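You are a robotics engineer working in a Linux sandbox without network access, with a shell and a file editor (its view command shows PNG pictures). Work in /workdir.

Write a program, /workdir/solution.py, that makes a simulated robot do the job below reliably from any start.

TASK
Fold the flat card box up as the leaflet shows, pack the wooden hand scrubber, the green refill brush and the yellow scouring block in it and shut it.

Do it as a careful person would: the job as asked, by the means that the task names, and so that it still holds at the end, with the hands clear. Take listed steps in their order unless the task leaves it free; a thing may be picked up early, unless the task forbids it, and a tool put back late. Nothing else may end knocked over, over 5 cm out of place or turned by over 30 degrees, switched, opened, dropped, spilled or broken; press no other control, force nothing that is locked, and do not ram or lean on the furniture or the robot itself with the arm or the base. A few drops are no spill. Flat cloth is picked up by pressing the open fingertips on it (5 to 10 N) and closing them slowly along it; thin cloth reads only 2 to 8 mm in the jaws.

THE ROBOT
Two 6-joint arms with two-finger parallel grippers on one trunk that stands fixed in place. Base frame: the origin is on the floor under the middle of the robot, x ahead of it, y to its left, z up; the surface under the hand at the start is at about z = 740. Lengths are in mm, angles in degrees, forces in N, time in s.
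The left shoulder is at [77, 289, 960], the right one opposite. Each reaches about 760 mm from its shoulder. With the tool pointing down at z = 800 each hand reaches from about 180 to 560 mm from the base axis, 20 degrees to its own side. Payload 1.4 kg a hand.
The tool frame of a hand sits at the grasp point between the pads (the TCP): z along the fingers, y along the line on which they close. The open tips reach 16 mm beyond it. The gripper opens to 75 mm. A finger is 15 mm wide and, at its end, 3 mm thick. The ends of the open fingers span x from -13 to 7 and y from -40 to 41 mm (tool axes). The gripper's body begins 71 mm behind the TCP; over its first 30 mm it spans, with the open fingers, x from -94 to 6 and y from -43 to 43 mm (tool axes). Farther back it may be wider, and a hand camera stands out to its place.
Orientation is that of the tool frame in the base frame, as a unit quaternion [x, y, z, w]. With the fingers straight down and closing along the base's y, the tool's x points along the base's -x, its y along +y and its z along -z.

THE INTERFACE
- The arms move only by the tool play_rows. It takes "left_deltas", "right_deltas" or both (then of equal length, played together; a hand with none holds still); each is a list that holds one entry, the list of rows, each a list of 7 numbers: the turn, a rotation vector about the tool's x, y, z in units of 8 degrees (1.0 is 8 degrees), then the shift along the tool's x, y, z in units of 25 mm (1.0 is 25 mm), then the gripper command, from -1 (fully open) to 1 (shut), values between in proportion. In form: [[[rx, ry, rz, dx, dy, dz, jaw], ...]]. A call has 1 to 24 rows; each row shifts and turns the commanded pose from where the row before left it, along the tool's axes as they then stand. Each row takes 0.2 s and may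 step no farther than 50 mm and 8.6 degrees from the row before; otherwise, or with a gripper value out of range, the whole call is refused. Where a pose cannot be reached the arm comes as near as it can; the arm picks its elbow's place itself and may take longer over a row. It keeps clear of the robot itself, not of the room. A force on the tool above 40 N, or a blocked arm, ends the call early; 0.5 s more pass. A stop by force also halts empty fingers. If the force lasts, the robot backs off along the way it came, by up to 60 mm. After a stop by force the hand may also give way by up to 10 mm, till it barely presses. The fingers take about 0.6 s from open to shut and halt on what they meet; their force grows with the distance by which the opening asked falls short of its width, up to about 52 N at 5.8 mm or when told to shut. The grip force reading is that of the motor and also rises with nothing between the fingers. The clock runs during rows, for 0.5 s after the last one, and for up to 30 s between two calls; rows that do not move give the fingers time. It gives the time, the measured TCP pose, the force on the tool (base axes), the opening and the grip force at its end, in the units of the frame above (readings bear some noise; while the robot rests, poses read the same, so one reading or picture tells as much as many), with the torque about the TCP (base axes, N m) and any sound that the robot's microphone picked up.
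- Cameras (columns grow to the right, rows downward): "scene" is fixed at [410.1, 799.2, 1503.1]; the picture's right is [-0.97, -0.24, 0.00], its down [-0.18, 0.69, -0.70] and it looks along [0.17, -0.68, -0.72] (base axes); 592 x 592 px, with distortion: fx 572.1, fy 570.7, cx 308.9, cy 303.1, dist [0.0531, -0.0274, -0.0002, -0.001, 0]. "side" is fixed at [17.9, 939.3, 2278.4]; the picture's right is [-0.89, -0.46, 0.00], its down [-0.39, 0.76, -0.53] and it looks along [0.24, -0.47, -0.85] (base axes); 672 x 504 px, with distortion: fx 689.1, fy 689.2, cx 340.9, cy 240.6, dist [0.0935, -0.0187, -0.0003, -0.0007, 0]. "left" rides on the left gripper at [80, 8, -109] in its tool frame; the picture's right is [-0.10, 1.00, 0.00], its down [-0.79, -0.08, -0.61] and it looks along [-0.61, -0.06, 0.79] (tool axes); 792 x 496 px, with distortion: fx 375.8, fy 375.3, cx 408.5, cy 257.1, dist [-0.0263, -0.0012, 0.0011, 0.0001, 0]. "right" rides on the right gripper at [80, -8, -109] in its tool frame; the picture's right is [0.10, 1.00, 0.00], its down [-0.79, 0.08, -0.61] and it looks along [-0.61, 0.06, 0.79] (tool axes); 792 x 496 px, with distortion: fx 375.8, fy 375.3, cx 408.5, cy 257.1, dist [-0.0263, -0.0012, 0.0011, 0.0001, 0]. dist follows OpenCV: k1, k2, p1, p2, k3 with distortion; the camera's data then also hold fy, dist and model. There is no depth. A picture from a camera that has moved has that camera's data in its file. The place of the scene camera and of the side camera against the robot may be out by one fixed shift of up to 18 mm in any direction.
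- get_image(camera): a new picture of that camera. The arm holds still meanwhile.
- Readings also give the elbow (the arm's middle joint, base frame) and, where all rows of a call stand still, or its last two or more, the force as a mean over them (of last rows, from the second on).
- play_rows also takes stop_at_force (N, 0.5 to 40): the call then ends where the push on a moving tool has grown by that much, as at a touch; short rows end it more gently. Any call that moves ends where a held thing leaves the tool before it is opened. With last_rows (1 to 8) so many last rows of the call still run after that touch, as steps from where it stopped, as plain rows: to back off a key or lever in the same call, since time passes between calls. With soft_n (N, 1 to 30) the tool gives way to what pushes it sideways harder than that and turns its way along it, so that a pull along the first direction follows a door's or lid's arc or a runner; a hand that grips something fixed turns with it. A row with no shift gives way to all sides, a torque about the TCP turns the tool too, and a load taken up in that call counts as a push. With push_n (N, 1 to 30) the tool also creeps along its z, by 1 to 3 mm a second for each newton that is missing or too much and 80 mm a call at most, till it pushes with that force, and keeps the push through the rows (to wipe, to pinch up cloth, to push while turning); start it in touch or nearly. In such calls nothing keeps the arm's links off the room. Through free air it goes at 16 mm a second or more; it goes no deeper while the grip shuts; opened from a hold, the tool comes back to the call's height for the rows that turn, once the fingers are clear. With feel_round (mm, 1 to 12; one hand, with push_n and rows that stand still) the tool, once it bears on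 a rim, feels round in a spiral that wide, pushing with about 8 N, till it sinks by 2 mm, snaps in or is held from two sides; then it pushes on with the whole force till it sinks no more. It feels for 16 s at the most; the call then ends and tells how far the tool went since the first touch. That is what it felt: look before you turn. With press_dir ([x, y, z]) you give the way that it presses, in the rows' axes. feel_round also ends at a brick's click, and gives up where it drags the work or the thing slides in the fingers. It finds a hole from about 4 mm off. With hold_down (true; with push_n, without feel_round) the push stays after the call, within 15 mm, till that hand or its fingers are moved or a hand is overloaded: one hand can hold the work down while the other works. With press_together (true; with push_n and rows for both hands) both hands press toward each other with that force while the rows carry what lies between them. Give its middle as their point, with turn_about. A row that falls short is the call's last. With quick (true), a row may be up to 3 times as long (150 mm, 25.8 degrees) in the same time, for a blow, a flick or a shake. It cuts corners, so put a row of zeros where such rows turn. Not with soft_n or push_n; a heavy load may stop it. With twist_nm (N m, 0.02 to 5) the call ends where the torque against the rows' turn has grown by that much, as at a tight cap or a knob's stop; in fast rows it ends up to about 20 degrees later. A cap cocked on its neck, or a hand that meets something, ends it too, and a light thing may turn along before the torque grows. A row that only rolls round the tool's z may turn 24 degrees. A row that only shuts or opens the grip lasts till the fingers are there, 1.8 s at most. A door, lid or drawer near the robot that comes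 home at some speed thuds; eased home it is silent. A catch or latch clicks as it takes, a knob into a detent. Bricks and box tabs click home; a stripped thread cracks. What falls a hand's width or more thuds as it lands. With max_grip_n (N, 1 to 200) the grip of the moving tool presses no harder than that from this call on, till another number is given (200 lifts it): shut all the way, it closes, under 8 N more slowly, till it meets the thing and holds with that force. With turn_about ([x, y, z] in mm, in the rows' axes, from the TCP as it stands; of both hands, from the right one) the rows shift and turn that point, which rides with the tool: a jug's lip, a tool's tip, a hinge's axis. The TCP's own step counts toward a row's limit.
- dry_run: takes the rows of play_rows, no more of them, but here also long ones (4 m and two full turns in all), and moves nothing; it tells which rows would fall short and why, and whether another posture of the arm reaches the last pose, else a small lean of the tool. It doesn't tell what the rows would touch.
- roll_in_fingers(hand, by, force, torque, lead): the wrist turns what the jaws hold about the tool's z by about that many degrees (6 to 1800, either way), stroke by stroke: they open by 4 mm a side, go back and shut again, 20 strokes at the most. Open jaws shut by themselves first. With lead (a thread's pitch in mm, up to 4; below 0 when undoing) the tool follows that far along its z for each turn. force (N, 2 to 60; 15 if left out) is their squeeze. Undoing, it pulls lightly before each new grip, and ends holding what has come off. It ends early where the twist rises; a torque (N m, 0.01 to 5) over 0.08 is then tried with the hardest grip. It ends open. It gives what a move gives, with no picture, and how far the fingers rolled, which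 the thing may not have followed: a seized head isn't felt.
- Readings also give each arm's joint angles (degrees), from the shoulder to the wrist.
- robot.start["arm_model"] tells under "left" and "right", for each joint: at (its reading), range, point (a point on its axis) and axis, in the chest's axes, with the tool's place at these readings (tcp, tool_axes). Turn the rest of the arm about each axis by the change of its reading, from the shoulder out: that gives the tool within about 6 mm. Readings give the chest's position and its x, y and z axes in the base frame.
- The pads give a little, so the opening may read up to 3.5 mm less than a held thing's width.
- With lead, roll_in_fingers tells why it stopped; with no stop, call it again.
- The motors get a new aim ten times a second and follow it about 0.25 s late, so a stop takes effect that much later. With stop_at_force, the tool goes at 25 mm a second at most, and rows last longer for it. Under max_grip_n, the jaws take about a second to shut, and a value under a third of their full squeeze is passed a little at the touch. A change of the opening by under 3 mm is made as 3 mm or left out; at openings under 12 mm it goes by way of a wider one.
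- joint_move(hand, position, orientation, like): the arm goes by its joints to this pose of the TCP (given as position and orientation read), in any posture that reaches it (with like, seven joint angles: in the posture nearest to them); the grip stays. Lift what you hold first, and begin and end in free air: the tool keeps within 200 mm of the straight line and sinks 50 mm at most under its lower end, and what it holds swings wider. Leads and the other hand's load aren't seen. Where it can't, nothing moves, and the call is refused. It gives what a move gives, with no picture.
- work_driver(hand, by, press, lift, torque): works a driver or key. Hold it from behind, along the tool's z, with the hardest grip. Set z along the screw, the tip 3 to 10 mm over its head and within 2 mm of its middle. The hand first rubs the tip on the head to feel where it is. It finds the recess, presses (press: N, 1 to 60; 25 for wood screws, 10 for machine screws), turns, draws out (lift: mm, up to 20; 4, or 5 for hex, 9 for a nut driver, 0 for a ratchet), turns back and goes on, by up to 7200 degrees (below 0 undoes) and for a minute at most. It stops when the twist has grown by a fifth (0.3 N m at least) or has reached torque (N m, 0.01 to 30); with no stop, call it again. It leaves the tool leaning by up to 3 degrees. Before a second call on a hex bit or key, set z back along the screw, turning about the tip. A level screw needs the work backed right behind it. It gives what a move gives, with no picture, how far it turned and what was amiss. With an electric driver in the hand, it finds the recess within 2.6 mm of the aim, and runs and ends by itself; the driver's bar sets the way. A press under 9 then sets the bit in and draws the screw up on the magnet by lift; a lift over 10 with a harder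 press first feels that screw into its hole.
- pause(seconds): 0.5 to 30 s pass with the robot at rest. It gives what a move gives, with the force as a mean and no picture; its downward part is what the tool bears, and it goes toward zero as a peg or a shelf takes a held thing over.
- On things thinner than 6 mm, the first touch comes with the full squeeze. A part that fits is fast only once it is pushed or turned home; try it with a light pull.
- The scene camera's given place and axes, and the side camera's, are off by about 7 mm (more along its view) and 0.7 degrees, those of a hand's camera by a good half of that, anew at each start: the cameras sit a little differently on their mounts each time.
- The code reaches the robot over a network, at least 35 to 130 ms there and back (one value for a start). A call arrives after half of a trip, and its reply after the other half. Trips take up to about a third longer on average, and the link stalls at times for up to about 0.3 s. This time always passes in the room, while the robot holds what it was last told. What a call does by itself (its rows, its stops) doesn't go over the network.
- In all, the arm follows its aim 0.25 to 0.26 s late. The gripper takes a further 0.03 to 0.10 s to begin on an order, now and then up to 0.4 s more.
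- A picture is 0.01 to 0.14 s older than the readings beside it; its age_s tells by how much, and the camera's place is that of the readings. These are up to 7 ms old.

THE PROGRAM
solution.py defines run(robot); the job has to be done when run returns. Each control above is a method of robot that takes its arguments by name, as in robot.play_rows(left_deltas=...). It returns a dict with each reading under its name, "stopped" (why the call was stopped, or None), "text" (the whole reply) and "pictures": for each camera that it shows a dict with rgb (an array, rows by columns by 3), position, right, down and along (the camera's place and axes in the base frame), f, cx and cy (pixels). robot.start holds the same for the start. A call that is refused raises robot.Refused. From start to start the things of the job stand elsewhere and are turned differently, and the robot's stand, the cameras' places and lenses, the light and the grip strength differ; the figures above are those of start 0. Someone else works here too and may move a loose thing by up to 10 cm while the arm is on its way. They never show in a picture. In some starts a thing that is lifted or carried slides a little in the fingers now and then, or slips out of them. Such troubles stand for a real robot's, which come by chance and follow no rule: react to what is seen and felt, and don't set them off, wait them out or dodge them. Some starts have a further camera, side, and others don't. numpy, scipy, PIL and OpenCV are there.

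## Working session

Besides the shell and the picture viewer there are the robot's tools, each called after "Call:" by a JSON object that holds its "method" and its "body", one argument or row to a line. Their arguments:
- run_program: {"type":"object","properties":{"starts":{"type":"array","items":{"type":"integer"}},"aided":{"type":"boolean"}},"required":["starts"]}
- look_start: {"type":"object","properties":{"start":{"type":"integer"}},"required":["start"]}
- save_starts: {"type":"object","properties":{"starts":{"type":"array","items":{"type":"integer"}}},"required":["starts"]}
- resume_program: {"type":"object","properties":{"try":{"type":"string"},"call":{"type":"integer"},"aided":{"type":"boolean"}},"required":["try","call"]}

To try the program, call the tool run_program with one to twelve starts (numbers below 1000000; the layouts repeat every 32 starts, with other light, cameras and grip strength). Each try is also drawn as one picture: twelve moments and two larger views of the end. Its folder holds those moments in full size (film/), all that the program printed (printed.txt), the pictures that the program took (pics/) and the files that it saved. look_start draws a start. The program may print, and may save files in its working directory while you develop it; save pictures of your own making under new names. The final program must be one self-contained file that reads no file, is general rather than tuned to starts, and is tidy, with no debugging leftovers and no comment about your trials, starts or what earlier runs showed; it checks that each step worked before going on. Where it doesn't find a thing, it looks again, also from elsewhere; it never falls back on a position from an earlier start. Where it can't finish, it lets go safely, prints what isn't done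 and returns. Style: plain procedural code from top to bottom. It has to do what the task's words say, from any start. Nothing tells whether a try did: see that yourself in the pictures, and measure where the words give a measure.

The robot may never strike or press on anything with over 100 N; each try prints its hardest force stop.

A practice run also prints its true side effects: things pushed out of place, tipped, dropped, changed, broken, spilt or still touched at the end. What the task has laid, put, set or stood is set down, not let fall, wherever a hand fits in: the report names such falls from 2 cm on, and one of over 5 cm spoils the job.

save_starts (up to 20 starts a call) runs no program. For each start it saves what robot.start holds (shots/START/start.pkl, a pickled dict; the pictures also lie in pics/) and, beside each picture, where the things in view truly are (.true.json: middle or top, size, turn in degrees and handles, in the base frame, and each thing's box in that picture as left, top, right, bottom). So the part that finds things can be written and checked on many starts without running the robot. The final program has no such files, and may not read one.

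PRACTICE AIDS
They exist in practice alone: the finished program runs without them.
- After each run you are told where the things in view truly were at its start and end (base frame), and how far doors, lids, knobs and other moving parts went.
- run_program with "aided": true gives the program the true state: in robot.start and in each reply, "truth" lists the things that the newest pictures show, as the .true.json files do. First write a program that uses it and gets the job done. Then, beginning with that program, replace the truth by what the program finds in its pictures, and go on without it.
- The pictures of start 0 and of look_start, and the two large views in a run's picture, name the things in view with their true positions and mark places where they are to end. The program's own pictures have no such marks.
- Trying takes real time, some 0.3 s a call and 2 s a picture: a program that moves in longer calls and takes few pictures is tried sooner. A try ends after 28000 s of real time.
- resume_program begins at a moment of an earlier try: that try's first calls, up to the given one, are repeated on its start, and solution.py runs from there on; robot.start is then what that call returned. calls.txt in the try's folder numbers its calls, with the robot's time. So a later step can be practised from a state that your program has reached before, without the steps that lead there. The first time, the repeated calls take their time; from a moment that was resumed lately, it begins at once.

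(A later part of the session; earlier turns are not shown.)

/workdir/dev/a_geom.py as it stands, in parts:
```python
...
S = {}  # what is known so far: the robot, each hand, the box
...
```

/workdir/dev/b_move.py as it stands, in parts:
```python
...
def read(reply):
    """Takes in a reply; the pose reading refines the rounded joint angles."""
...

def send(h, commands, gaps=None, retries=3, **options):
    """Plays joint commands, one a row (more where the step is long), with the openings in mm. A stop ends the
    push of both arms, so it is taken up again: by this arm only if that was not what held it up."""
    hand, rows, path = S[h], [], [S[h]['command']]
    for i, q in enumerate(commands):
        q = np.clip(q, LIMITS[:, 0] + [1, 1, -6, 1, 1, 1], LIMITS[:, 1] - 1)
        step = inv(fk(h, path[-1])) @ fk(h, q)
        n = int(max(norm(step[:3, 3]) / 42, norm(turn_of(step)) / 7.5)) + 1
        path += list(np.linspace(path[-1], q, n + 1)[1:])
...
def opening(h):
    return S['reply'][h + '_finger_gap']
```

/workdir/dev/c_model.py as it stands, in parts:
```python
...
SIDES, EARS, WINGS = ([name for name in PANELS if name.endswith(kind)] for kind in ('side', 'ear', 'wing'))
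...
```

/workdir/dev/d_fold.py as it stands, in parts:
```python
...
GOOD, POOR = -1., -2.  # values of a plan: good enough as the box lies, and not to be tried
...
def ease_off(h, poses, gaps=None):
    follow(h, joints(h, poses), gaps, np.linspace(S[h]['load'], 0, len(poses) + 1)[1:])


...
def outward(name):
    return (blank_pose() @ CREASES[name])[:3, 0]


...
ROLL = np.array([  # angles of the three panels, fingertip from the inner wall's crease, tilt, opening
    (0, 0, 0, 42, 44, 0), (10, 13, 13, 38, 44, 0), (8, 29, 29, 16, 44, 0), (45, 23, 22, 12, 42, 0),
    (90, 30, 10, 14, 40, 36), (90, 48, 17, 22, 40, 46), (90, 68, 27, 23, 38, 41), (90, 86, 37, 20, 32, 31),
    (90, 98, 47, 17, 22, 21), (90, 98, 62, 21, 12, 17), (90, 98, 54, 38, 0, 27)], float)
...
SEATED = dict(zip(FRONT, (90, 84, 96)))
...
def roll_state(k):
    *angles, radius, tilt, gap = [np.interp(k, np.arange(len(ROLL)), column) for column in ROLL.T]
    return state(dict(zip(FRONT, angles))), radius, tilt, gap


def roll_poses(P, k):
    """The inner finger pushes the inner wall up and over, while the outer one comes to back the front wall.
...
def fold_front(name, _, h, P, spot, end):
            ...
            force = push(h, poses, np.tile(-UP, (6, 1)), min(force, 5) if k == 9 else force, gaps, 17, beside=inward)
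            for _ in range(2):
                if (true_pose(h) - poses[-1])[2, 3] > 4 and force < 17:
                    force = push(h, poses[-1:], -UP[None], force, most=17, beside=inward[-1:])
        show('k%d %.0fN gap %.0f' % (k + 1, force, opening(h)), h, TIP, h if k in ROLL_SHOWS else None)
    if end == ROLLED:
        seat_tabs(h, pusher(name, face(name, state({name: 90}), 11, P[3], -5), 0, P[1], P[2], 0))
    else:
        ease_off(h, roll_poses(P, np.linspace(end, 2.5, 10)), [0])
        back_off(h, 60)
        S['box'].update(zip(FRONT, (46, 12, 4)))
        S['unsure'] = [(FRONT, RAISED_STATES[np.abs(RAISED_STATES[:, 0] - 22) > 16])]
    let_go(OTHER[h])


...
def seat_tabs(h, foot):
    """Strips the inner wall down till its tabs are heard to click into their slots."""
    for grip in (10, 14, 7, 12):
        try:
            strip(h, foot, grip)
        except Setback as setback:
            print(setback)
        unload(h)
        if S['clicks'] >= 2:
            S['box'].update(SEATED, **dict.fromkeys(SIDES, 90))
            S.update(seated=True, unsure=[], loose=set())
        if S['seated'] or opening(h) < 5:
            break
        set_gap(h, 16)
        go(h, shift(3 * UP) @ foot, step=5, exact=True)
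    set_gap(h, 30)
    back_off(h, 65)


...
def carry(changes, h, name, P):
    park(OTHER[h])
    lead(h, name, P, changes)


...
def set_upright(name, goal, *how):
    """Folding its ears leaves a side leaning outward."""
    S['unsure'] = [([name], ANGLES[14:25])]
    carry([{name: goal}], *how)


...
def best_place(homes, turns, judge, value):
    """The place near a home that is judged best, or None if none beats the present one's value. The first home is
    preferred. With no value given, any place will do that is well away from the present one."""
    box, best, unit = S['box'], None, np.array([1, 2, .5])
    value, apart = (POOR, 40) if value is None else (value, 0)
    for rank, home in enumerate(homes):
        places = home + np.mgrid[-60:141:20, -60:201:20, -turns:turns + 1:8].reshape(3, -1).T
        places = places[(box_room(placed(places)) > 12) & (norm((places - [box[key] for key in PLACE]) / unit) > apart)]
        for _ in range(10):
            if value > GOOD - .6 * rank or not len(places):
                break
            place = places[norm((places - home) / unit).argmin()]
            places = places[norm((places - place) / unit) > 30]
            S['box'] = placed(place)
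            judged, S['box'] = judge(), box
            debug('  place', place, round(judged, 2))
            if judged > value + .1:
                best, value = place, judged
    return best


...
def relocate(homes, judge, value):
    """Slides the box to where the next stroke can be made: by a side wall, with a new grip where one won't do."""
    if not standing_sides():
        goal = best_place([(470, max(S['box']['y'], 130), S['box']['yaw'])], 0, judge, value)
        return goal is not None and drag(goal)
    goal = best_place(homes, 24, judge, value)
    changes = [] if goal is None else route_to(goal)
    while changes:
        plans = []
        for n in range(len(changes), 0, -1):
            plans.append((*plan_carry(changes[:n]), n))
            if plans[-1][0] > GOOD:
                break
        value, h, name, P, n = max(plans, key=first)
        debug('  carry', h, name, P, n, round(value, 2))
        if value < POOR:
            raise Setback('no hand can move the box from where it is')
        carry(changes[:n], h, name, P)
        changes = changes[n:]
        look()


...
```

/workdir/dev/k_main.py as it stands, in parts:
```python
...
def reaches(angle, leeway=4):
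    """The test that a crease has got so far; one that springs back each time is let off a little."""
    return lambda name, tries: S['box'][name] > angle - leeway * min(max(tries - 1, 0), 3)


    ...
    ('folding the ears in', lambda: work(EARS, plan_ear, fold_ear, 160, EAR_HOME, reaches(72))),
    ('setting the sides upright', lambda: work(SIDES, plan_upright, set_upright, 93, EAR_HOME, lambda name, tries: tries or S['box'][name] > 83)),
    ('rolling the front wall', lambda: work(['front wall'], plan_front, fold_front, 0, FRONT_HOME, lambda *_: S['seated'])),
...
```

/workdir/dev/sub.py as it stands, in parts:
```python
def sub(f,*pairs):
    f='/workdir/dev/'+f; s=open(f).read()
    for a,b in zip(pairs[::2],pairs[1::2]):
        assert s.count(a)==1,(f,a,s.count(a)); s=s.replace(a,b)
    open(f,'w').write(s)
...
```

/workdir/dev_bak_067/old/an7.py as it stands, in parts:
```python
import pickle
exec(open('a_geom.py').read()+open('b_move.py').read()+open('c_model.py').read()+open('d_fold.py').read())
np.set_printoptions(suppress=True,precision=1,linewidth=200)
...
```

View /tmp/a.png

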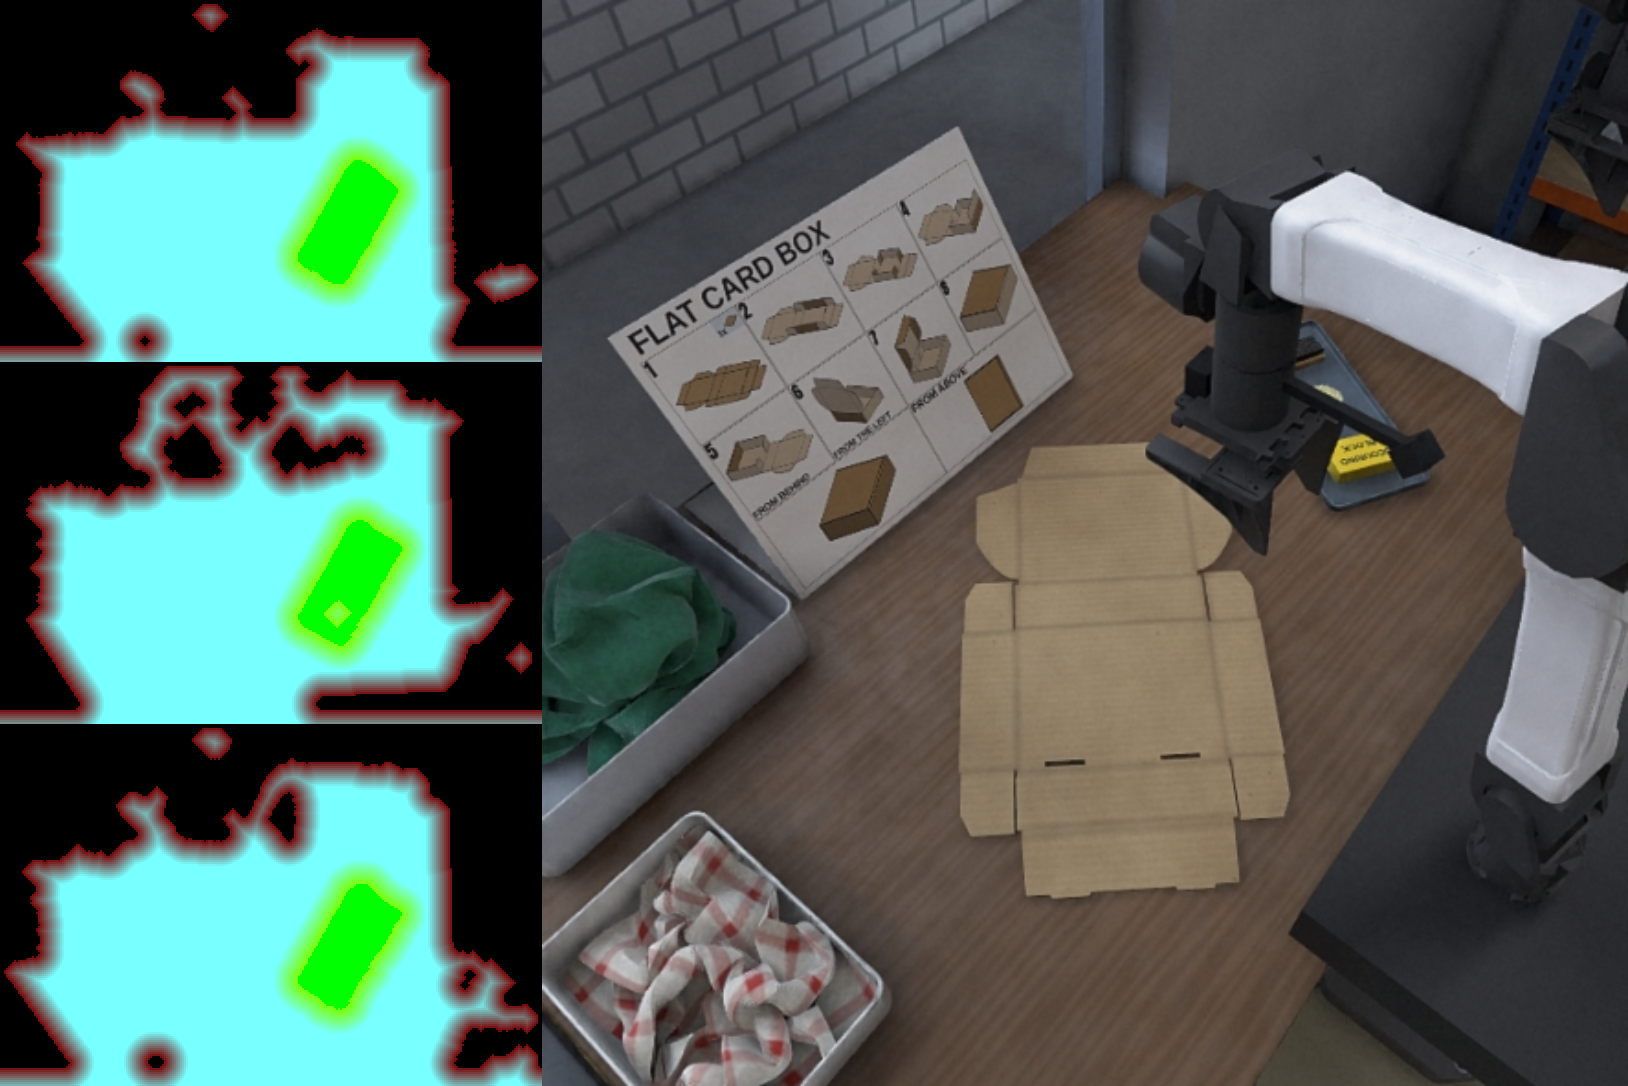

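```bash
cd /workdir; for r in 068_start200 068_start168 067_start136 061_start40; do echo "-- $r"; grep -A12 "CHECKPOINT 0" runs/$r/log.txt | grep "in place\|place \|==\|drag" | head -5 | cut -c1-160; done; cat dev/c_model.py | sed -n 90,260p
```

```text
-- 068_start200
  in place left side -2.26
  place [ 450.   267.3 -137.1] -1.06
  place [ 430.   327.3 -137.1] -3.67
  place [ 430.   407.3 -137.1] -6.52
  place [ 410.   267.3 -137.1] -0.85
-- 068_start168
  in place right side -2.26
  place [ 430.   347.5 -137.2] -2.92
  place [ 430.   267.5 -137.2] -0.9
  drag left [ 25. -60.  -0.] [-0.3 39.9 84.2] -0.0
== right side 151 right [16.  -6.7 -0.6 20.4 34.3 -4.6] -0.98
-- 067_start136
  in place left side -2.29
  place [ 450.   327.2 -137.2] -4.2
  place [ 470.   387.2 -137.2] -8.97
  place [ 430.   267.2 -137.2] -0.91
  drag left [ 25.6 -60.   -0. ] [-0.3 39.9 84.2] -0.0
-- 061_start40
  in place right side -1.74
  place [ 430.   327.5 -137.2] -2.66
  place [ 430.   407.5 -137.2] -5.07
  place [ 410.   267.5 -137.2] -0.78
  drag left [  5. -60.  -0.] [-0.3 39.9 84.2] -0.0
    return [name for name, T in panel_poses().items() if T[2, 2] > .99 and T[2, 3] < TABLE + 15]


# ---------------------------------------------------------------- clearance (the arm as a set of balls)

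FINGER_SECTIONS = [(15.5, -4.2, 6.8, 2.4), (-13, -26, 8.6, 7), (-29, -38.5, 9, 12), (-47, -62, 10, 19),
                   (-64, -94, 10, 27)]  # z, least x, most x, thickness
GRID = vec(*np.mgrid[100:1001:5, -600:751:5], TABLE)  # places on the table
TIP_BALLS = 18  # the first balls are those of the fingers' ends


def finger_section(z):
    sections = np.array(FINGER_SECTIONS[::-1])
    return [np.interp(z, sections[:, 0], sections[:, i]) for i in (1, 2, 3)]


def tool_balls(h):
    """Rows of middle, radius and the way in which the ball moves as the jaws open."""
    balls = []
    for z, n in ((12, 3), (0, 3), (-13, 3), (-28, 3), (-45, 4), (-63, 5)):
        x0, x1, thick = finger_section(z)
        r = thick / 2 + .5
        balls += [(x, s * thick / 2, z, r, s) for x in np.linspace(x0 + r, x1 - r, n) for s in (1, -1)]
    balls += [(x, y, -87, 18, 0) for x in (-78, -44, -10) for y in (-27, 0, 27)]
    balls += [(-44, 0, z, 31, 0) for z in (-115, -145, -175)]
    balls += [(x, 0, -120, 8, 0) for x in (0, 20, 40, 60)] + [(87, 8 * SIDE[h], -117, 18, 0)]
    return np.array(balls)


TOOL_BALLS = {h: tool_balls(h) for h in HANDS}
LINK_BALLS = [(4, np.array([(64, 0, 0, 37)])), (3, np.array([(0, 0, 0, 44)])),
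              (2, np.array([(0, 0, 0, 50)] + [(x, 0, 60, 38) for x in (40, 90, 140, 190)])),
              (1, np.array([(0, 0, z, 42) for z in (70, 135, 200)]))]


def arm_balls(h, q, gap):
    """Middles and radii."""
    F, tool = links(h, q + S[h]['cal'][:6]), TOOL_BALLS[h]
    middles = [apply(F[6], tool[:, :3] + vec(0, np.multiply.outer(gap, tool[:, 4]) / 2, 0))]
    middles += [apply(F[i], balls[:, :3]) for i, balls in LINK_BALLS]
    return np.concatenate(middles, -2) + S[h]['cal'][6:9], np.concatenate([tool[:, 3]] + [b[:, 3] for _, b in LINK_BALLS])


def box_distance(points, box=None, skip=()):
    least = np.full(points.shape[:-1], 1e6)
    for name, T in panel_poses(box).items():
        if name not in skip:
            outline = np.array(PANELS[name][3])
            X = apply(inv(T), points)
            X -= np.clip(X, np.r_[outline.min(0), 0], np.r_[outline.max(0), CARD])
            least = np.minimum(least, np.einsum('...i,...i', X, X))
    return np.sqrt(least)


def body_distance(points):
    """To the plate that carries the arms, and to the trunk below it."""
    plate = np.hypot(np.maximum(points[..., 0] - 196, 0), np.maximum(np.abs(points[..., 2] - 853) - 45, 0))
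    return np.minimum(plate, np.hypot(np.maximum(norm(points[..., :2]) - 120, 0), np.maximum(points[..., 2] - 853, 0)))


def own_distance(h, middles, radii):
    """From the hand's camera to its own shoulder and upper arm."""
    camera = middles[..., len(TOOL_BALLS[h]) - 1, :]
    upper_arm = (norm(middles[..., -3:, :] - camera[..., None, :]) - radii[-3:]).min(-1)
    return np.minimum(upper_arm, norm(camera - shoulder(h) - [20, 0, 0]) - 60) - TOOL_BALLS[h][-1, 3]


def cell_of(points):
    return (points[..., :2] - GRID[0, 0, :2]) / 5


def room_distance(points):
    """To the robot's body and to what stands on the table."""
    i, j = np.moveaxis(np.clip(cell_of(points) + .5, 0, np.array(GRID.shape[:2]) - 1).astype(int), -1, 0)
    least = body_distance(points)
    for height, beside in S['clutter']:
        least = np.minimum(least, np.hypot(beside[i, j], np.maximum(points[..., 2] - TABLE - height, 0)))
    return least


def arm_distance(points, balls):
    middles, radii = balls
    parts = np.array_split(points.reshape(-1, 3), points.size // 1000 + 1)
    return np.concatenate([(cdist(part, middles) - radii).min(1) for part in parts]).reshape(points.shape[:-1])


def other_arm(h):
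    return arm_balls(OTHER[h], S[OTHER[h]]['q'], opening(OTHER[h]))


def clearance(h, q, gap, box=None, other=None, skip=(), tips=True):
    """Least distance of the arm from box, room and other arm. With tips False the fingers' ends may touch box and
    table, and with 'tray' among what to skip they may go in among the things there."""
    middles, radii = arm_balls(h, q, gap)
    near, room = np.minimum(box_distance(middles, box, skip), middles[..., 2] - TABLE), room_distance(middles)
    near[..., :0 if tips else TIP_BALLS] = room[..., :TIP_BALLS * ('tray' in skip)] = 1e3
    apart = arm_distance(middles, other) - 12 if other else 1e3
    return np.minimum((np.minimum(np.minimum(near, room), apart) - radii).min(-1), own_distance(h, middles, radii) + 10)


RIM = {name: np.array([(*X, 0) for a, b in zip(outline, np.roll(outline, 1, 0))
                       for X in np.linspace(a, b, int(norm(b - a) / 40) + 1, endpoint=False)])
       for name, (*_, outline) in PANELS.items()}


def box_middle(box=None):
    """The centre of mass."""
    areas = {name: cv2.contourArea(np.float32(outline)) for name, (*_, outline) in PANELS.items()}
    return sum(areas[name] * apply(T, RIM[name].mean(0)) for name, T in panel_poses(box).items()) / sum(areas.values())


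def box_room(box):
    """How far the box is from anything in the room, and from tipping over the table's edge."""
    rooms = [room_distance(apply(T, RIM[name])).min(-1) for name, T in panel_poses(box).items()]
    return np.min(rooms + [box_middle(box)[..., 0] - S['edge'] - 30], 0)


def search(score, low, high):
    """The best set of parameters within bounds, and its score; score takes many sets at once."""
    rng = np.random.default_rng(S['attempt'])
    low, high = np.array(low, float), np.array(high, float)
    X = rng.uniform(low, high, (400 * min(S['attempt'] + 1, 3), len(low)))
    for spread in (.2, .12, .08, .05, .03, .02):
        best = X[np.argsort(-score(X))[:8]]
        X = np.vstack([best, np.clip(np.repeat(best, 12, 0) + rng.normal(0, spread, (96, len(low))) * (high - low),
                                     low, high)])
    scores = score(X)
    return X[scores.argmax()], scores.max()


def merit(q, clear, wanted=12):
    """0 where the joints and the clearance leave enough to spare, about -1 where they leave nothing."""
    return np.minimum(margin(q) / 10 - 1, 0) + np.minimum(clear / wanted - 1, 0)


def stand_off(h, T, distance):
    """The pose so far back along the fingers; at the edge of its reach the hand tilts about the fingertips."""
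    def poses(P):
        return backed(T, distance) @ shift(TIP) @ turn(P) @ shift(-TIP)

    def spare(P):
        q = joints(h, poses(P))
        middles, radii = arm_balls(h, q, 0)
        return np.minimum(margin(q) - 4, 0) + np.minimum((body_distance(middles) - radii).min(-1), 0) / 3

    if spare(np.zeros(3)) == 0:
        return backed(T, distance)
    return poses(search(lambda P: spare(P) - norm(P) / 5, [-25] * 3, [25] * 3)[0])


def back_off(h, distance):
    go(h, stand_off(h, true_pose(h), distance))


PARKED = np.array([-30, 0, 95, 70, 90, 0.])


def travel(h, goal, gap=None):
    """Takes the arm through free air to these joint angles, by a detour where need be. The jaws move half way."""
    middles, radii = arm_balls(h, goal, 75)
    if 'holds' not in S[OTHER[h]] and (arm_distance(middles, other_arm(h)) - radii).min() < 45:
        park(OTHER[h])
    start, other = S[h]['q'], other_arm(h)
    gaps = {opening(h), opening(h) if gap is None else gap}
    rng = np.random.default_rng(0)

    def clear(q):
        return np.min([clearance(h, q, g, other=other) for g in gaps], 0)

    t = np.linspace(0, 1, 25)[:, None]
    rise = min(norm(middles - arm_balls(h, start, 75)[0]).max() / 3, 150) * t[:, 0]
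```

```bash
cd /workdir/dev; cat allmock.sh; cat mock2.py; cat sub.py; grep -n "POOR" *.py | grep -v "^old" | cut -c1-170; sed -n 260,320p c_model.py
```

```text
#!/bin/bash
# allmock.sh [layouts] : kinematic dry runs from the synthetic checkpoints
mkdir -p /tmp/mk; cp /workdir/solution.py /tmp/mk/solution.py
echo ${@:-$(seq 0 31)} | tr ' ' '\n' | xargs -P 2 -I{} sh -c 'OPENBLAS_NUM_THREADS=1 SOL=/tmp/mk/solution.py nice -n 15 python3 /workdir/dev/mock2.py syn_start{} 0 > /tmp/mk/{}.txt 2>&1'
# mock2.py RUN STEP : kinematic dry test of the steps after a checkpoint, every stroke assumed to work
import sys,os,time
sys.path.insert(0,'/workdir/dev')
from mock import Mock
os.makedirs('/tmp/mock',exist_ok=True); os.chdir('/tmp/mock')
g={}; exec(open(os.environ.get('SOL','/workdir/solution.py')).read(),g); S=g['S']
g['RESUME']=(sys.argv[1],int(sys.argv[2])); g['SHOWS']=0; g['STOP']=None
g['show']=lambda *a,**k:None; g['checkpoint']=lambda n:print('CHECK',n,'cpu %.0f'%time.process_time(),'rows',m.rows)
dbg=g['debug']; g['debug']=lambda *a,**k:None if k else dbg(*a)
m=Mock(int(sys.argv[1].split('start')[1])%32,g)
held=[0]
pr=m.play_rows
def play(**k):
    r=pr(**k)
    for h in g['HANDS']:
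        if h+'_deltas' in k: r[h+'_finger_gap']=max(r[h+'_finger_gap'],held[0])
    return r
m.play_rows=play
def wrap(name,gap=0,after=None):
    f=g[name]
    def w(*a,**k):
        held[0]=gap(*a) if callable(gap) else gap
        try: r=f(*a,**k)
        finally: held[0]=0
        if after: after(*a)
        return r
    g[name]=w
def look():
    S['loose'].update(n for names,_ in S['unsure'] for n in names); S['unsure']=[]
    for h in g['HANDS']: g['park'](h)
g['look']=look
g['approach']=lambda h,T,d,gap:g['travel'](h,g['joints'](h,g['stand_off'](h,T,d)),gap)
g['find_item']=lambda *a:[]; g['spot_item']=lambda v,n,w=0:(.9,S[n]); g['take_view']=lambda h:dict(pose=g['true_pose'](h)@S[h]['mount'])
wrap('lead',2); wrap('pack',lambda name,*a:g['ITEMS'][name][1])
wrap('fold_side',0,lambda name,*a:S['box'].update({name:88}))
wrap('fold_ear',0,lambda name,*a:S['box'].update({name:89,g['PANELS'][name][0]:74}))
wrap('seat_tabs',9,lambda *a:(S['box'].update(g['SEATED']),S.update(seated=True)))
g['run'](m)
def sub(f,*pairs):
    f='/workdir/dev/'+f; s=open(f).read()
    for a,b in zip(pairs[::2],pairs[1::2]):
        assert s.count(a)==1,(f,a,s.count(a)); s=s.replace(a,b)
    open(f,'w').write(s)
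def cut(f,a,b,new):
    f='/workdir/dev/'+f; s=open(f).read(); i=s.index(a); j=s.index(b,i) if b else len(s)
    open(f,'w').write(s[:i]+new+s[j:])
d_fold.py:5:GOOD, POOR = -1., -2.  # values of a plan: good enough as the box lies, and not to be tried
d_fold.py:177:    spot, held = plan_hold(OTHER[h], work, state({name: a[2:]}), *holding, aim, leeway) if value > POOR else (None, 0)
d_fold.py:245:    spot, held = plan_hold(OTHER[h], work, state({name: a[1::2]}), (-70, -120), (70, 160)) if value > POOR else (None, 0)
d_fold.py:324:    spot, held = plan_hold(OTHER[h], work, roll_state(k[::2])[0], (-70, 0), (70, 55), (0, 15)) if value > POOR else (None, 0)
d_fold.py:507:    value, apart = (POOR, 40) if value is None else (value, 0)
d_fold.py:535:    if value < POOR:
d_fold.py:568:        if value < POOR:
d_fold.py:598:    if value > POOR:
d_fold.py:625:    spot, held = plan_hold(OTHER[h], work, boxes, *where) if value > POOR else (None, 0)
e_pack.py:203:            if shoving > POOR:
e_pack.py:207:    if value < POOR:
f_shut.py:30:    if value < POOR:
k_main.py:57:            if value < POOR:
    rise = min(norm(middles - arm_balls(h, start, 75)[0]).max() / 3, 150) * t[:, 0]
    wanted = np.minimum(np.minimum(clear(start) + rise, clear(goal) + rise[::-1]) - 2, 25)
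    routes = [np.broadcast_to(start, (25, 6)) + t * (goal - start)]
    for size in (4, 8, 16, 30, 45):
        if (clear(routes[0]) >= wanted).all():
            break
        bends = rng.normal(0, size, (2, 60, 1, 6))
        tries = routes[0] + 6 * t * (1 - t) * (bends[0] * t + bends[1] * (1 - t))
        tries = np.concatenate([routes[0][None], np.clip(tries, LIMITS[:, 0] + 2, LIMITS[:, 1] - 2)])
        length = norm(np.diff(tries, axis=1)).sum(1)
        routes = tries[np.argsort(length / 100 - np.minimum(clear(tries) - wanted, 0).min(1))]
    debug_tight(h, clear(routes[0]), wanted)
    route = routes[0]
    along = np.r_[0, np.cumsum(np.abs(np.diff(route, axis=0)).max(1) + 1e-6)]
    n = int(along[-1] / 5) + 3
    at = along[-1] * (.6 * np.arange(1, n + 1) / n + .4 * sind(90 * np.arange(1, n + 1) / n)**2)
    follow(h, vec(*[np.interp(at, along, joint) for joint in route.T]),
           None if gap is None else [S[h]['gap']] * (n // 2) + [gap])


def park(h):
    if np.abs(S[h]['q'] - PARKED).max() > 4:
        travel(h, PARKED)
```

```bash
cd /workdir/dev; cat e_pack.py f_shut.py
```

```text
# ---------------------------------------------------------------- packing

CARRIED = shift(85 * UP)  # high enough for a thing that has slid down in the fingers to clear the walls


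def in_box(lies):
    return (np.abs(apply(inv(blank_pose()), lies[:3, 3])[:2]) < (90, 68)).all()


def in_the_way(name):
    """Whether a thing in the box lies where a wing or the flap comes down."""
    X = apply(inv(blank_pose()) @ S[name], prism(*ITEMS[name][:2], 0, 20))
    return np.abs(X[:, 0]).max() > 83 or X[:, 1].min() < -50


def things_distance(points, but):
    """From the outlines of the other things."""
    least = 1e3
    for name, (length, width, *_) in ITEMS.items():
        if name != but:
            radius = width / 2 * (length == width)
            X = np.abs(apply(inv(S[name]), points)[..., :2]) - [length / 2 - radius, width / 2 - radius]
            least = np.minimum(least, norm(np.maximum(X, 0)) - radius)
    return least


def wide_gap(name, lies):
    return ITEMS[name][1] + (16 if in_box(lies) else 26)


def item_poses(name, lies, P):
    """The grasp, down on what the thing lies on, there and where it is to go, and the thing's pose there. The
    parameters: the tool's lean along the thing and across it, its roll at either place, which for a thing that is
    not round is one of two, and how far toward an end it grips."""
    length, width, place, yaw = ITEMS[name]
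    rolls = P[..., 2:4] if length == width else 180. * (np.abs(P[..., 2:4]) > 90)
    height = np.abs(P[..., 0]) / 11 + wide_gap(name, lies) / 2 * np.abs(sind(P[..., 1]))
    grasp = shift(vec(P[..., 4] * (length - width), 0, height)) @ ry(P[..., 0]) @ rx(P[..., 1]) @ DOWN @ shift(-TIP)
    packed = blank_pose() @ shift([*place, CARD]) @ rz(yaw + rolls[..., 1])
    return lies @ rz(rolls[..., 0]) @ grasp, packed @ grasp, packed


def plan_item(h, name, lies):
    gap = wide_gap(name, lies)

    def poses(P):
        take, put, _ = item_poses(name, lies, P)
        return np.concatenate([take, shift(35 * UP) @ take, CARRIED @ put, put], -3)

    def cost(P):
        take = item_poses(name, lies, P)[0]
        tips, elbow = apply(take, TIP + np.outer([-1, 1], [0, gap / 2 + 2, 0])), joints(h, take)[:, 2]
        return (((P / [80, 15, 1e4, 1e4, 1])**2).sum(1) + np.maximum(7 - things_distance(tips, name).min(1), 0) / 4
                + np.maximum(42 - elbow, 0) / 14)

    P, value = plan_stroke(h, poses, [gap, gap, ITEMS[name][1], ITEMS[name][1] + 12], None, (-45, -12, -180, -180, -.55),
                           (45, 12, 180, 180, .55), cost, ['tray'])
    return value, h, P


def shove_poses(name, goal, P):
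    """The shut fingertips behind a thing, and where they have pushed it to the goal. The parameters: leans and roll."""
    lies = S[name]
    way = (goal - lies[:3, 3]) / norm(goal - lies[:3, 3])
    half = (prism(*ITEMS[name][:2], 0, 20) @ lies[:3, :3].T @ way).max()
    behind = half + 12 + np.maximum(P[..., :2] @ way[:2], 0)[..., None] / 4
    points = np.concatenate([lies[:3, 3] - behind * way, goal - (behind - 10) * way], -2)
    return shift(points + 10 * UP) @ leaning(P) @ shift(-TIP)


def plan_shove(h, name, goal):
    P, value = plan_stroke(h, lambda P: shove_poses(name, goal, P), 0, None, (-55, -55, -180), (55, 55, 180),
                           lambda P: (norm(P[:, :2]) / 90)**2, ['tray'])
    return value, h, P


def shove(name, goal, h, P):
    start, end = shove_poses(name, goal, P[None])
    park(OTHER[h])
    travel(h, joints(h, stand_off(h, shift(25 * UP) @ start, 25)), 0)
    go(h, shift(25 * UP) @ start, exact=True)
    go(h, start, exact=True)
    go(h, end, step=6)
    show('shoved', h, TIP, h)
    go(h, shift(35 * UP) @ between(end, start, .1))


def touch_down(h, T):
    """Lowers the hand till it bears on something. Gives its height over this pose."""
    go(h, shift(26 * UP) @ T, step=12, exact=True)
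    go(h, shift(-7 * UP) @ T, step=4)
    height = (true_pose(h) - T)[2, 3]
    show('down %.1f gap %.1f' % (height, opening(h)), h)
    unload(h)
    return height


def check_grip(h, name):
    if opening(h) < 12:
        S['fallen'][name] = True
        S[name] = shift(apply(true_pose(h), TIP) * [1, 1, 0] + TABLE * UP)
        raise Setback(f'the {name} has slipped from the fingers')


def release(h, T):
    set_gap(h, opening(h) + 14)
    go(h, shift(70 * UP) @ T)


def take_hold(name, h, P):
    """Looks at the thing once more from close by and grips it low down. A grazing view tells little of how far off
    it lies. Later attempts are less particular."""
    length, width, *_ = ITEMS[name]
    particular = S['attempt'] % 4 < 2
    travel(h, joints(h, stand_off(h, item_poses(name, S[name], P)[0], 65)), 75)
    view = take_view(h)
    share, lies = spot_item(view, name, 25)
    debug('  glance at', name, round(share, 2), share and (lies - S[name])[:2, 3], share and turn_of(lies @ inv(S[name]))[2])
    turned = 0
    if share > .55:
        turned = wrap(2 * turn_of(lies @ inv(S[name]))[2]) / 2 * (length != width)
        moved, ray = (lies - S[name])[:3, 3], (lies - view['pose'])[:3, 3]
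        level = ray * [1, 1, 0] / norm(ray[:2])
        moved -= np.interp(-ray[2] / norm(ray), [.5, .75], [.8, 0]) * (moved @ level) * level
        debug('  grazing %.2f' % (-ray[2] / norm(ray)), moved)
        S[name] = shift(moved) @ S[name] @ rz(turned)
    if abs(turned) > 15 or share <= .55 and S['attempt'] % 4 < 3:
        raise Setback(f'the {name} is no longer where it was')
    take = item_poses(name, S[name], P)[0]
    if margin(joints(h, take)) < -2:
        raise Setback(f'the {name} is out of reach')
    set_gap(h, wide_gap(name, S[name]))
    if touch_down(h, take) > 11 and particular:
        raise Setback(f'a finger came down on the {name}')
    send(h, [S[h]['command']] * 10, [0], max_grip_n=25)
    show('grip %.1f' % opening(h), h)
    if abs(opening(h) - width) > (4.5 if particular else 14):
        raise Setback(f'the {name} is not between the fingers')


def pack(name, h, P):
    """Takes a thing to its place in the box; if that is not ready for it, it goes back where it lay."""
    park(OTHER[h])
    take_hold(name, h, P)
    lies = S[name]
    take, put, _ = item_poses(name, lies, P)
    try:
        go(h, shift(30 * UP) @ take, step=10)
        check_grip(h, name)
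        if not in_box(lies):
            travel(h, joints(h, CARRIED @ between(take, put, .3)))
            check_grip(h, name)
            approach(h, CARRIED @ put, 0, None)
            check_grip(h, name)
        _, put, S[name] = item_poses(name, lies, P)
        height = touch_down(h, put)
        check_grip(h, name)
        if height > 26:
            go(h, CARRIED @ put)
            raise Setback(f'the {name} could not be set down')
    except Setback:
        check_grip(h, name)
        travel(h, joints(h, shift(35 * UP) @ take))
        touch_down(h, take)
        release(h, take)
        S[name] = lies
        raise
    release(h, put)
    if name in S['fallen']:
        S['fallen'][name] = False
    S['vacant'] += [lies[:3, 3]] * (not in_box(lies))
    share, seen = spot_item(take_view(h), name, 25)
    show('packed %.2f %s' % (share, share and (seen - S[name])[:2, 3]), h, TIP)
    if share < .45 or norm((seen - S[name])[:2, 3]) > 15:
        raise Setback(f'the {name} is not to be seen at its place')


def best_grasp(name, lies):
    return max((plan_item(h, name, lies) for h in HANDS), key=first)


def pack_next(name):
    """Works on a thing and tells whether it is packed. One that has fallen into the box, or is in the lid's way,
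    is put right if the fingers get at it. One that no hand can take as it lies is first shoved to where another lay."""
    try:
        find_item(name)
    except Setback as setback:
        if not in_box(S[name]):
            raise
        print(f'{setback}; it was last over the box')
        return True
    value, h, P = best_grasp(name, S[name])
    debug('== pack', name, h, P, round(value, 2))
    if in_box(S[name]) and not ((S['fallen'].get(name) or in_the_way(name)) and value > GOOD and S['attempt'] < 4):
        return True
    ways = [goal - S[name][:3, 3] for goal in S['vacant'] if value < GOOD + .25 * min(S['attempt'], 2)]
    for way in sorted((way for way in ways if 30 < norm(way) < 220), key=norm):
        if best_grasp(name, shift(way) @ S[name])[0] > max(value + .3, -1.2):
            shoving, *how = max((plan_shove(h, name, S[name][:3, 3] + way) for h in HANDS), key=first)
            debug('  shove', how, round(shoving, 2))
            if shoving > POOR:
                shove(name, S[name][:3, 3] + way, *how)
                S[name] = shift(way) @ S[name]
                return False
    if value < POOR:
        raise Setback(f'no hand can take the {name} into the box')
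    pack(name, h, P)
    return True


# ---------------------------------------------------------------- shutting the lid

ASTRIDE = 56  # opening with one fingertip on the lid and one behind the back wall
SHUTTING = [{'back wall': 90, 'lid': 45}, {'lid': 62}, {'lid flap': 80}, {'lid': 64, 'lid flap': 106}, {'lid': 76},
            {'lid': 90, 'lid flap': 90}]


def astride_poses(P, k):
    """The parameters: lean along the crease, which finger, place along the crease."""
    box = stages(SHUTTING, k)
    tilt = np.degrees(np.arccos(np.clip((1 + 50 * sind(box['lid'])) / (ASTRIDE + 1.2), 0, 1)))
    tilt = np.where(np.asarray(k) < 2, np.interp(k, [0, 2], [np.clip(115 - lid_slope(), 55, 75), 38]), tilt)
    return pusher('lid', face('lid', box, 50, P[..., 2], .5), tilt, P[..., 0], P[..., 1], -ASTRIDE / 2 - 1.2)


def tuck_poses(P, k):
    """The fingertips go well into the flap's place, as the back wall gives way. The parameters: lean along the crease,
    which way round the hand is, place along the crease, tilt."""
    points = face('lid flap', stages(SHUTTING, k), 28, P[..., 2], np.interp(k, [2, 4, 5], [1, -4, -1.5]))
    return pusher('lid', points, P[..., 3], P[..., 0], P[..., 1], 0)


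def plan_shut(h, *_):
    """This hand lowers the lid; the other one backs the front wall and then tucks the flap in."""
    k, late = np.array([0, 1, 2, 5.]), np.array([2, 3, 4, 5.])
    P, value = plan_stroke(h, lambda P: astride_poses(P, k), ASTRIDE, stages(SHUTTING, k), (-20, -1, -15), (20, 1, 15),
                           lambda P: (P[:, 0] / 40)**2 + (P[:, 2] / 60)**2)
    if value < POOR:
        return value, h
    work = swept_balls(h, astride_poses(P, k), ASTRIDE, -8 * outward('lid') - 5 * UP)
    Q, tuck = plan_stroke(OTHER[h], lambda Q: tuck_poses(Q, late), 0, stages(SHUTTING, late), (-30, -1, -15, -50),
                          (30, 1, 15, -20), lambda Q: (((Q - [0, 0, 0, -30]) / 60)**2).sum(1), other=work)
    spot, held = plan_hold(OTHER[h], work, stages(SHUTTING, [0, 1, 1.5, 2]), (-10, -86), (10, -86), (0, -86), height=0)
    return value + tuck + held / 2, h, P, Q, spot


def press_lid(h, P, finger, ks, force, most):
    for k in ks:
        force = push(h, astride_poses(P, k), plane('lid', stages(SHUTTING, k))[:, :3, 2], force, most=most, point=finger)
        debug(' [k%.1f %.1fN]' % (k[-1], force), end='')
    show('lid', h, finger, OTHER[h])
    if force > .6 * most:
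        raise Setback('the lid does not go down')


def tuck_flap(h, P, Q, finger):
    """The other hand bends the flap in and takes the lid down with it, while this one backs the box. A flap that
    lands on the front wall is pushed farther in."""
    g, out, start = OTHER[h], outward('lid'), tuck_poses(Q, 2)
    travel(g, joints(g, stand_off(g, start, 50)), 0)
    go(g, backed(start, 5), exact=True)
    force, deeper, (backing, _) = 0, 1.5 * (S['attempt'] % 3), split_load(h, S[h]['q'], S[h]['load'], finger)
    for k in np.linspace(2, 5, 37)[1:].reshape(-1, 3):
        slid = shift(out * (out @ (apply(true_pose(h), finger) - apply(astride_poses(P, k[0]), finger)) + deeper))
        ways = -plane('lid', stages(SHUTTING, k))[:, :3, 0]
        before, force = force, push(g, slid @ tuck_poses(Q, k), ways, force, most=11)
        deeper += 3 * (k[-1] > 4 and (true_pose(g) - tuck_poses(Q, k[-1]))[2, 3] > 5.5)
        path = joints(h, astride_poses(P, k))
        backing = backing - (force - before) * (ways[-1] @ out) * out
        follow(h, path, load=load_for(h, path, backing, finger), tail=1)
        give = np.radians(jacobian(h, path[-1], finger)[:3] @ load_for(h, path[-1], np.eye(3), finger).T)
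        backing = backing + .5 * np.linalg.solve(give, lag(h, path[-1], finger))
        show('k%.2f %.1fN back %s' % (k[-1], force, blank_pose()[:3, :3].T @ backing), g, TIP, g if k[-1] in (3, 4, 5) else None)


def shut_lid(_, __, h, P, Q, spot):
    if S['box']['lid flap'] < 24:
        return work(['lid flap'], plan_flap, fold_flap, 0, LID_HOME, creased)
    g, out = OTHER[h], outward('lid')
    finger = TIP - [0, (ASTRIDE / 2 + 1.2) * np.sign(P[1]), 0]
    hold(g, spot, force=14)
    behind = shift(-15 * plane('lid')[:3, 2])
    approach(h, behind @ astride_poses(P, 0), 40, ASTRIDE)
    S['unsure'] = LID_UNSURE
    go(h, behind @ astride_poses(P, 0), exact=True)
    go(h, astride_poses(P, 0), step=5)
    press_lid(h, P, finger, np.linspace(0, 2, 25)[1:].reshape(-1, 4), 1, 9)
    let_go(g)
    tuck_flap(h, P, Q, finger)
    S['box'].update({'back wall': 89, 'lid': 91, 'lid flap': 88})
    path = joints(h, astride_poses(P, np.array([5.1, 5.2])))
    follow(h, path, load=load_for(h, path, -5 * UP - 2 * out, finger))
    go(g, shift(10 * UP - 10 * out) @ true_pose(g), step=4)
    go(g, shift(70 * UP) @ true_pose(g))
    press_lid(h, P, finger, np.linspace(5.2, 6, 9)[1:].reshape(-1, 2), 5, 12)
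    back_off(h, 50)


def is_shut(*_):
    return S['box']['back wall'] > 75 and lid_slope() > 160
```

```bash
cd /workdir; cp -r dev dev_bak_068; cd dev; cat > ed.py <<'E'
from sub import *
import re
sub('d_fold.py',
"GOOD, POOR = -1., -2.  # values of a plan: good enough as the box lies, and not to be tried\n",
'''GOOD = -1.  # the value of a plan that is good enough as the box lies


def poor():
    """The value below which a plan is not tried; it sinks with each attempt that has come to nothing."""
    return -2 - S['attempt'] / 8
''',
"(45, 23, 22, 12, 42, 0),\n    (90, 30, 10, 14, 40, 36)", "(45, 23, 22, 12, 42, 20),\n    (90, 30, 10, 14, 40, 58)",
'''        ease_off(h, roll_poses(P, np.linspace(end, 2.5, 10)), [0])
''','''        steps = np.linspace(end, 2.5, 10)
        ease_off(h, roll_poses(P, steps), roll_state(steps)[3])
''',
'''    """Strips the inner wall down till its tabs are heard to click into their slots."""
    for grip in (10, 14, 7, 12):
''','''    """Strips the inner wall down till its tabs are heard to click into their slots. If the wall has stood by itself
    since it was last stripped, and all this brings no sound, they have gone in unheard."""
    stood, grips = S['box']['front wall'] > 80, (10, 14, 7, 12)
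    for grip in grips:
''',
'''        if S['clicks'] >= 2:
            S['box'].update(SEATED, **dict.fromkeys(SIDES, 90))
            S.update(seated=True, unsure=[], loose=set())
        if S['seated'] or opening(h) < 5:
            break
''','''        if opening(h) < 5 and S['clicks'] < 2:
            break
        S['box'].update(SEATED)
        if S['clicks'] >= 2 or stood and grip == grips[-1]:
            S['box'].update(dict.fromkeys(SIDES, 90))
            S.update(seated=True, unsure=[], loose=set())
            break
''',
'''    box, best, unit = S['box'], None, np.array([1, 2, .5])
''','''    box, best, unit, step = S['box'], None, np.array([1, 2, .5]), 10 if S['attempt'] else 20
''',
"np.mgrid[-60:141:20, -60:201:20, -turns:turns + 1:8]","np.mgrid[-80:141:step, -100:201:step, -turns:turns + 1:8]",
'''    """Slides the box to where the next stroke can be made: by a side wall, with a new grip where one won't do."""
''','''    """Slides the box to where the next stroke can be made: by a side wall, with a new grip where one won't do. A side
    that is still loose is left upright."""
''',
"        carry(changes[:n], h, name, P)\n","        carry(changes[:n] + [{name: 93}] * (not S['seated']), h, name, P)\n",
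'''    """Folding its ears leaves a side leaning outward."""''','''    """Folding its ears leaves a side leaning outward, and the ears too high for the front wall to roll over them."""''')
sub('k_main.py',"lambda name, tries: tries or S['box'][name] > 83","reaches(85.5, 0, 1)") if 0 else sub('k_main.py',"S['box'][name] > 83","S['box'][name] > 86")
sub('b_move.py',"retries=3,","retries=6,")
for f in ('d_fold.py','e_pack.py','f_shut.py','k_main.py'):
    s=open(f).read(); open(f,'w').write(s.replace('POOR','poor()'))
E
python3 ed.py; grep -n "poor()" *.py | grep -v ed.py | cut -c1-150; cat ds.py; cat z2.py
```

```text
d_fold.py:8:def poor():
d_fold.py:182:    spot, held = plan_hold(OTHER[h], work, state({name: a[2:]}), *holding, aim, leeway) if value > poor() else (None, 0)
d_fold.py:250:    spot, held = plan_hold(OTHER[h], work, state({name: a[1::2]}), (-70, -120), (70, 160)) if value > poor() else (None, 0)
d_fold.py:329:    spot, held = plan_hold(OTHER[h], work, roll_state(k[::2])[0], (-70, 0), (70, 55), (0, 15)) if value > poor() else (None, 0)
d_fold.py:517:    value, apart = (poor(), 40) if value is None else (value, 0)
d_fold.py:545:    if value < poor():
d_fold.py:579:        if value < poor():
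d_fold.py:609:    if value > poor():
d_fold.py:636:    spot, held = plan_hold(OTHER[h], work, boxes, *where) if value > poor() else (None, 0)
e_pack.py:203:            if shoving > poor():
e_pack.py:207:    if value < poor():
f_shut.py:30:    if value < poor():
k_main.py:57:            if value < poor():
exec(open('/workdir/dev/off.py').read())
import glob
SHORT = {'left side':'LS','right side':'RS','left front ear':'LF','right front ear':'RF','left back ear':'LB','right back ear':'RB','front wall':'FW','wall top':'WT','inner wall':'IW','back wall':'BW','lid':'LID','lid flap':'FL','left lid wing':'LW','right lid wing':'RW'}
def load(f):
    d=pickle.load(open(f,'rb')); S.update(d['S']); S['clutter']=[]
    S['reply']={h+'_finger_gap':S[h]['gap'] for h in HANDS}
    V=[]
    for v in d['views']:
        v=dict(v,rgb=cv2.imdecode(v['png'],1)); V.append(make_view(v,v['pose']))
    now={n:d['truth']['flat card box '+n]['now'] for n in SHORT if 'flat card box '+n in d['truth']}
    return V,now,d
exec(open('/workdir/dev/ds.py').read())
import sys
for run,n in (('067_start131',37),('067_start145',43),('067_start136',None),('065_start113',None),('064_start49',None),('064_start67',None)):
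    L=open('/workdir/runs/%s/log.txt'%run).read()
    import re
    n=int(re.search(r'#(\d+) look',L.split('k3 ')[1]).group(1))
    V,now,d=load('/workdir/runs/%s/v%03d.pkl'%(run,n))
    S['box'].update(zip(FRONT,(46,12,4)))
    for U in (RAISED_STATES, RAISED_STATES[np.abs(RAISED_STATES[:, 0] - 22) > 16]):
        b,s=track(V,S['box'],[(FRONT,U)])
        print(run,n,[round(b[k]) for k in FRONT],[round(now.get(k,-99)) for k in FRONT],round(s,2))
```

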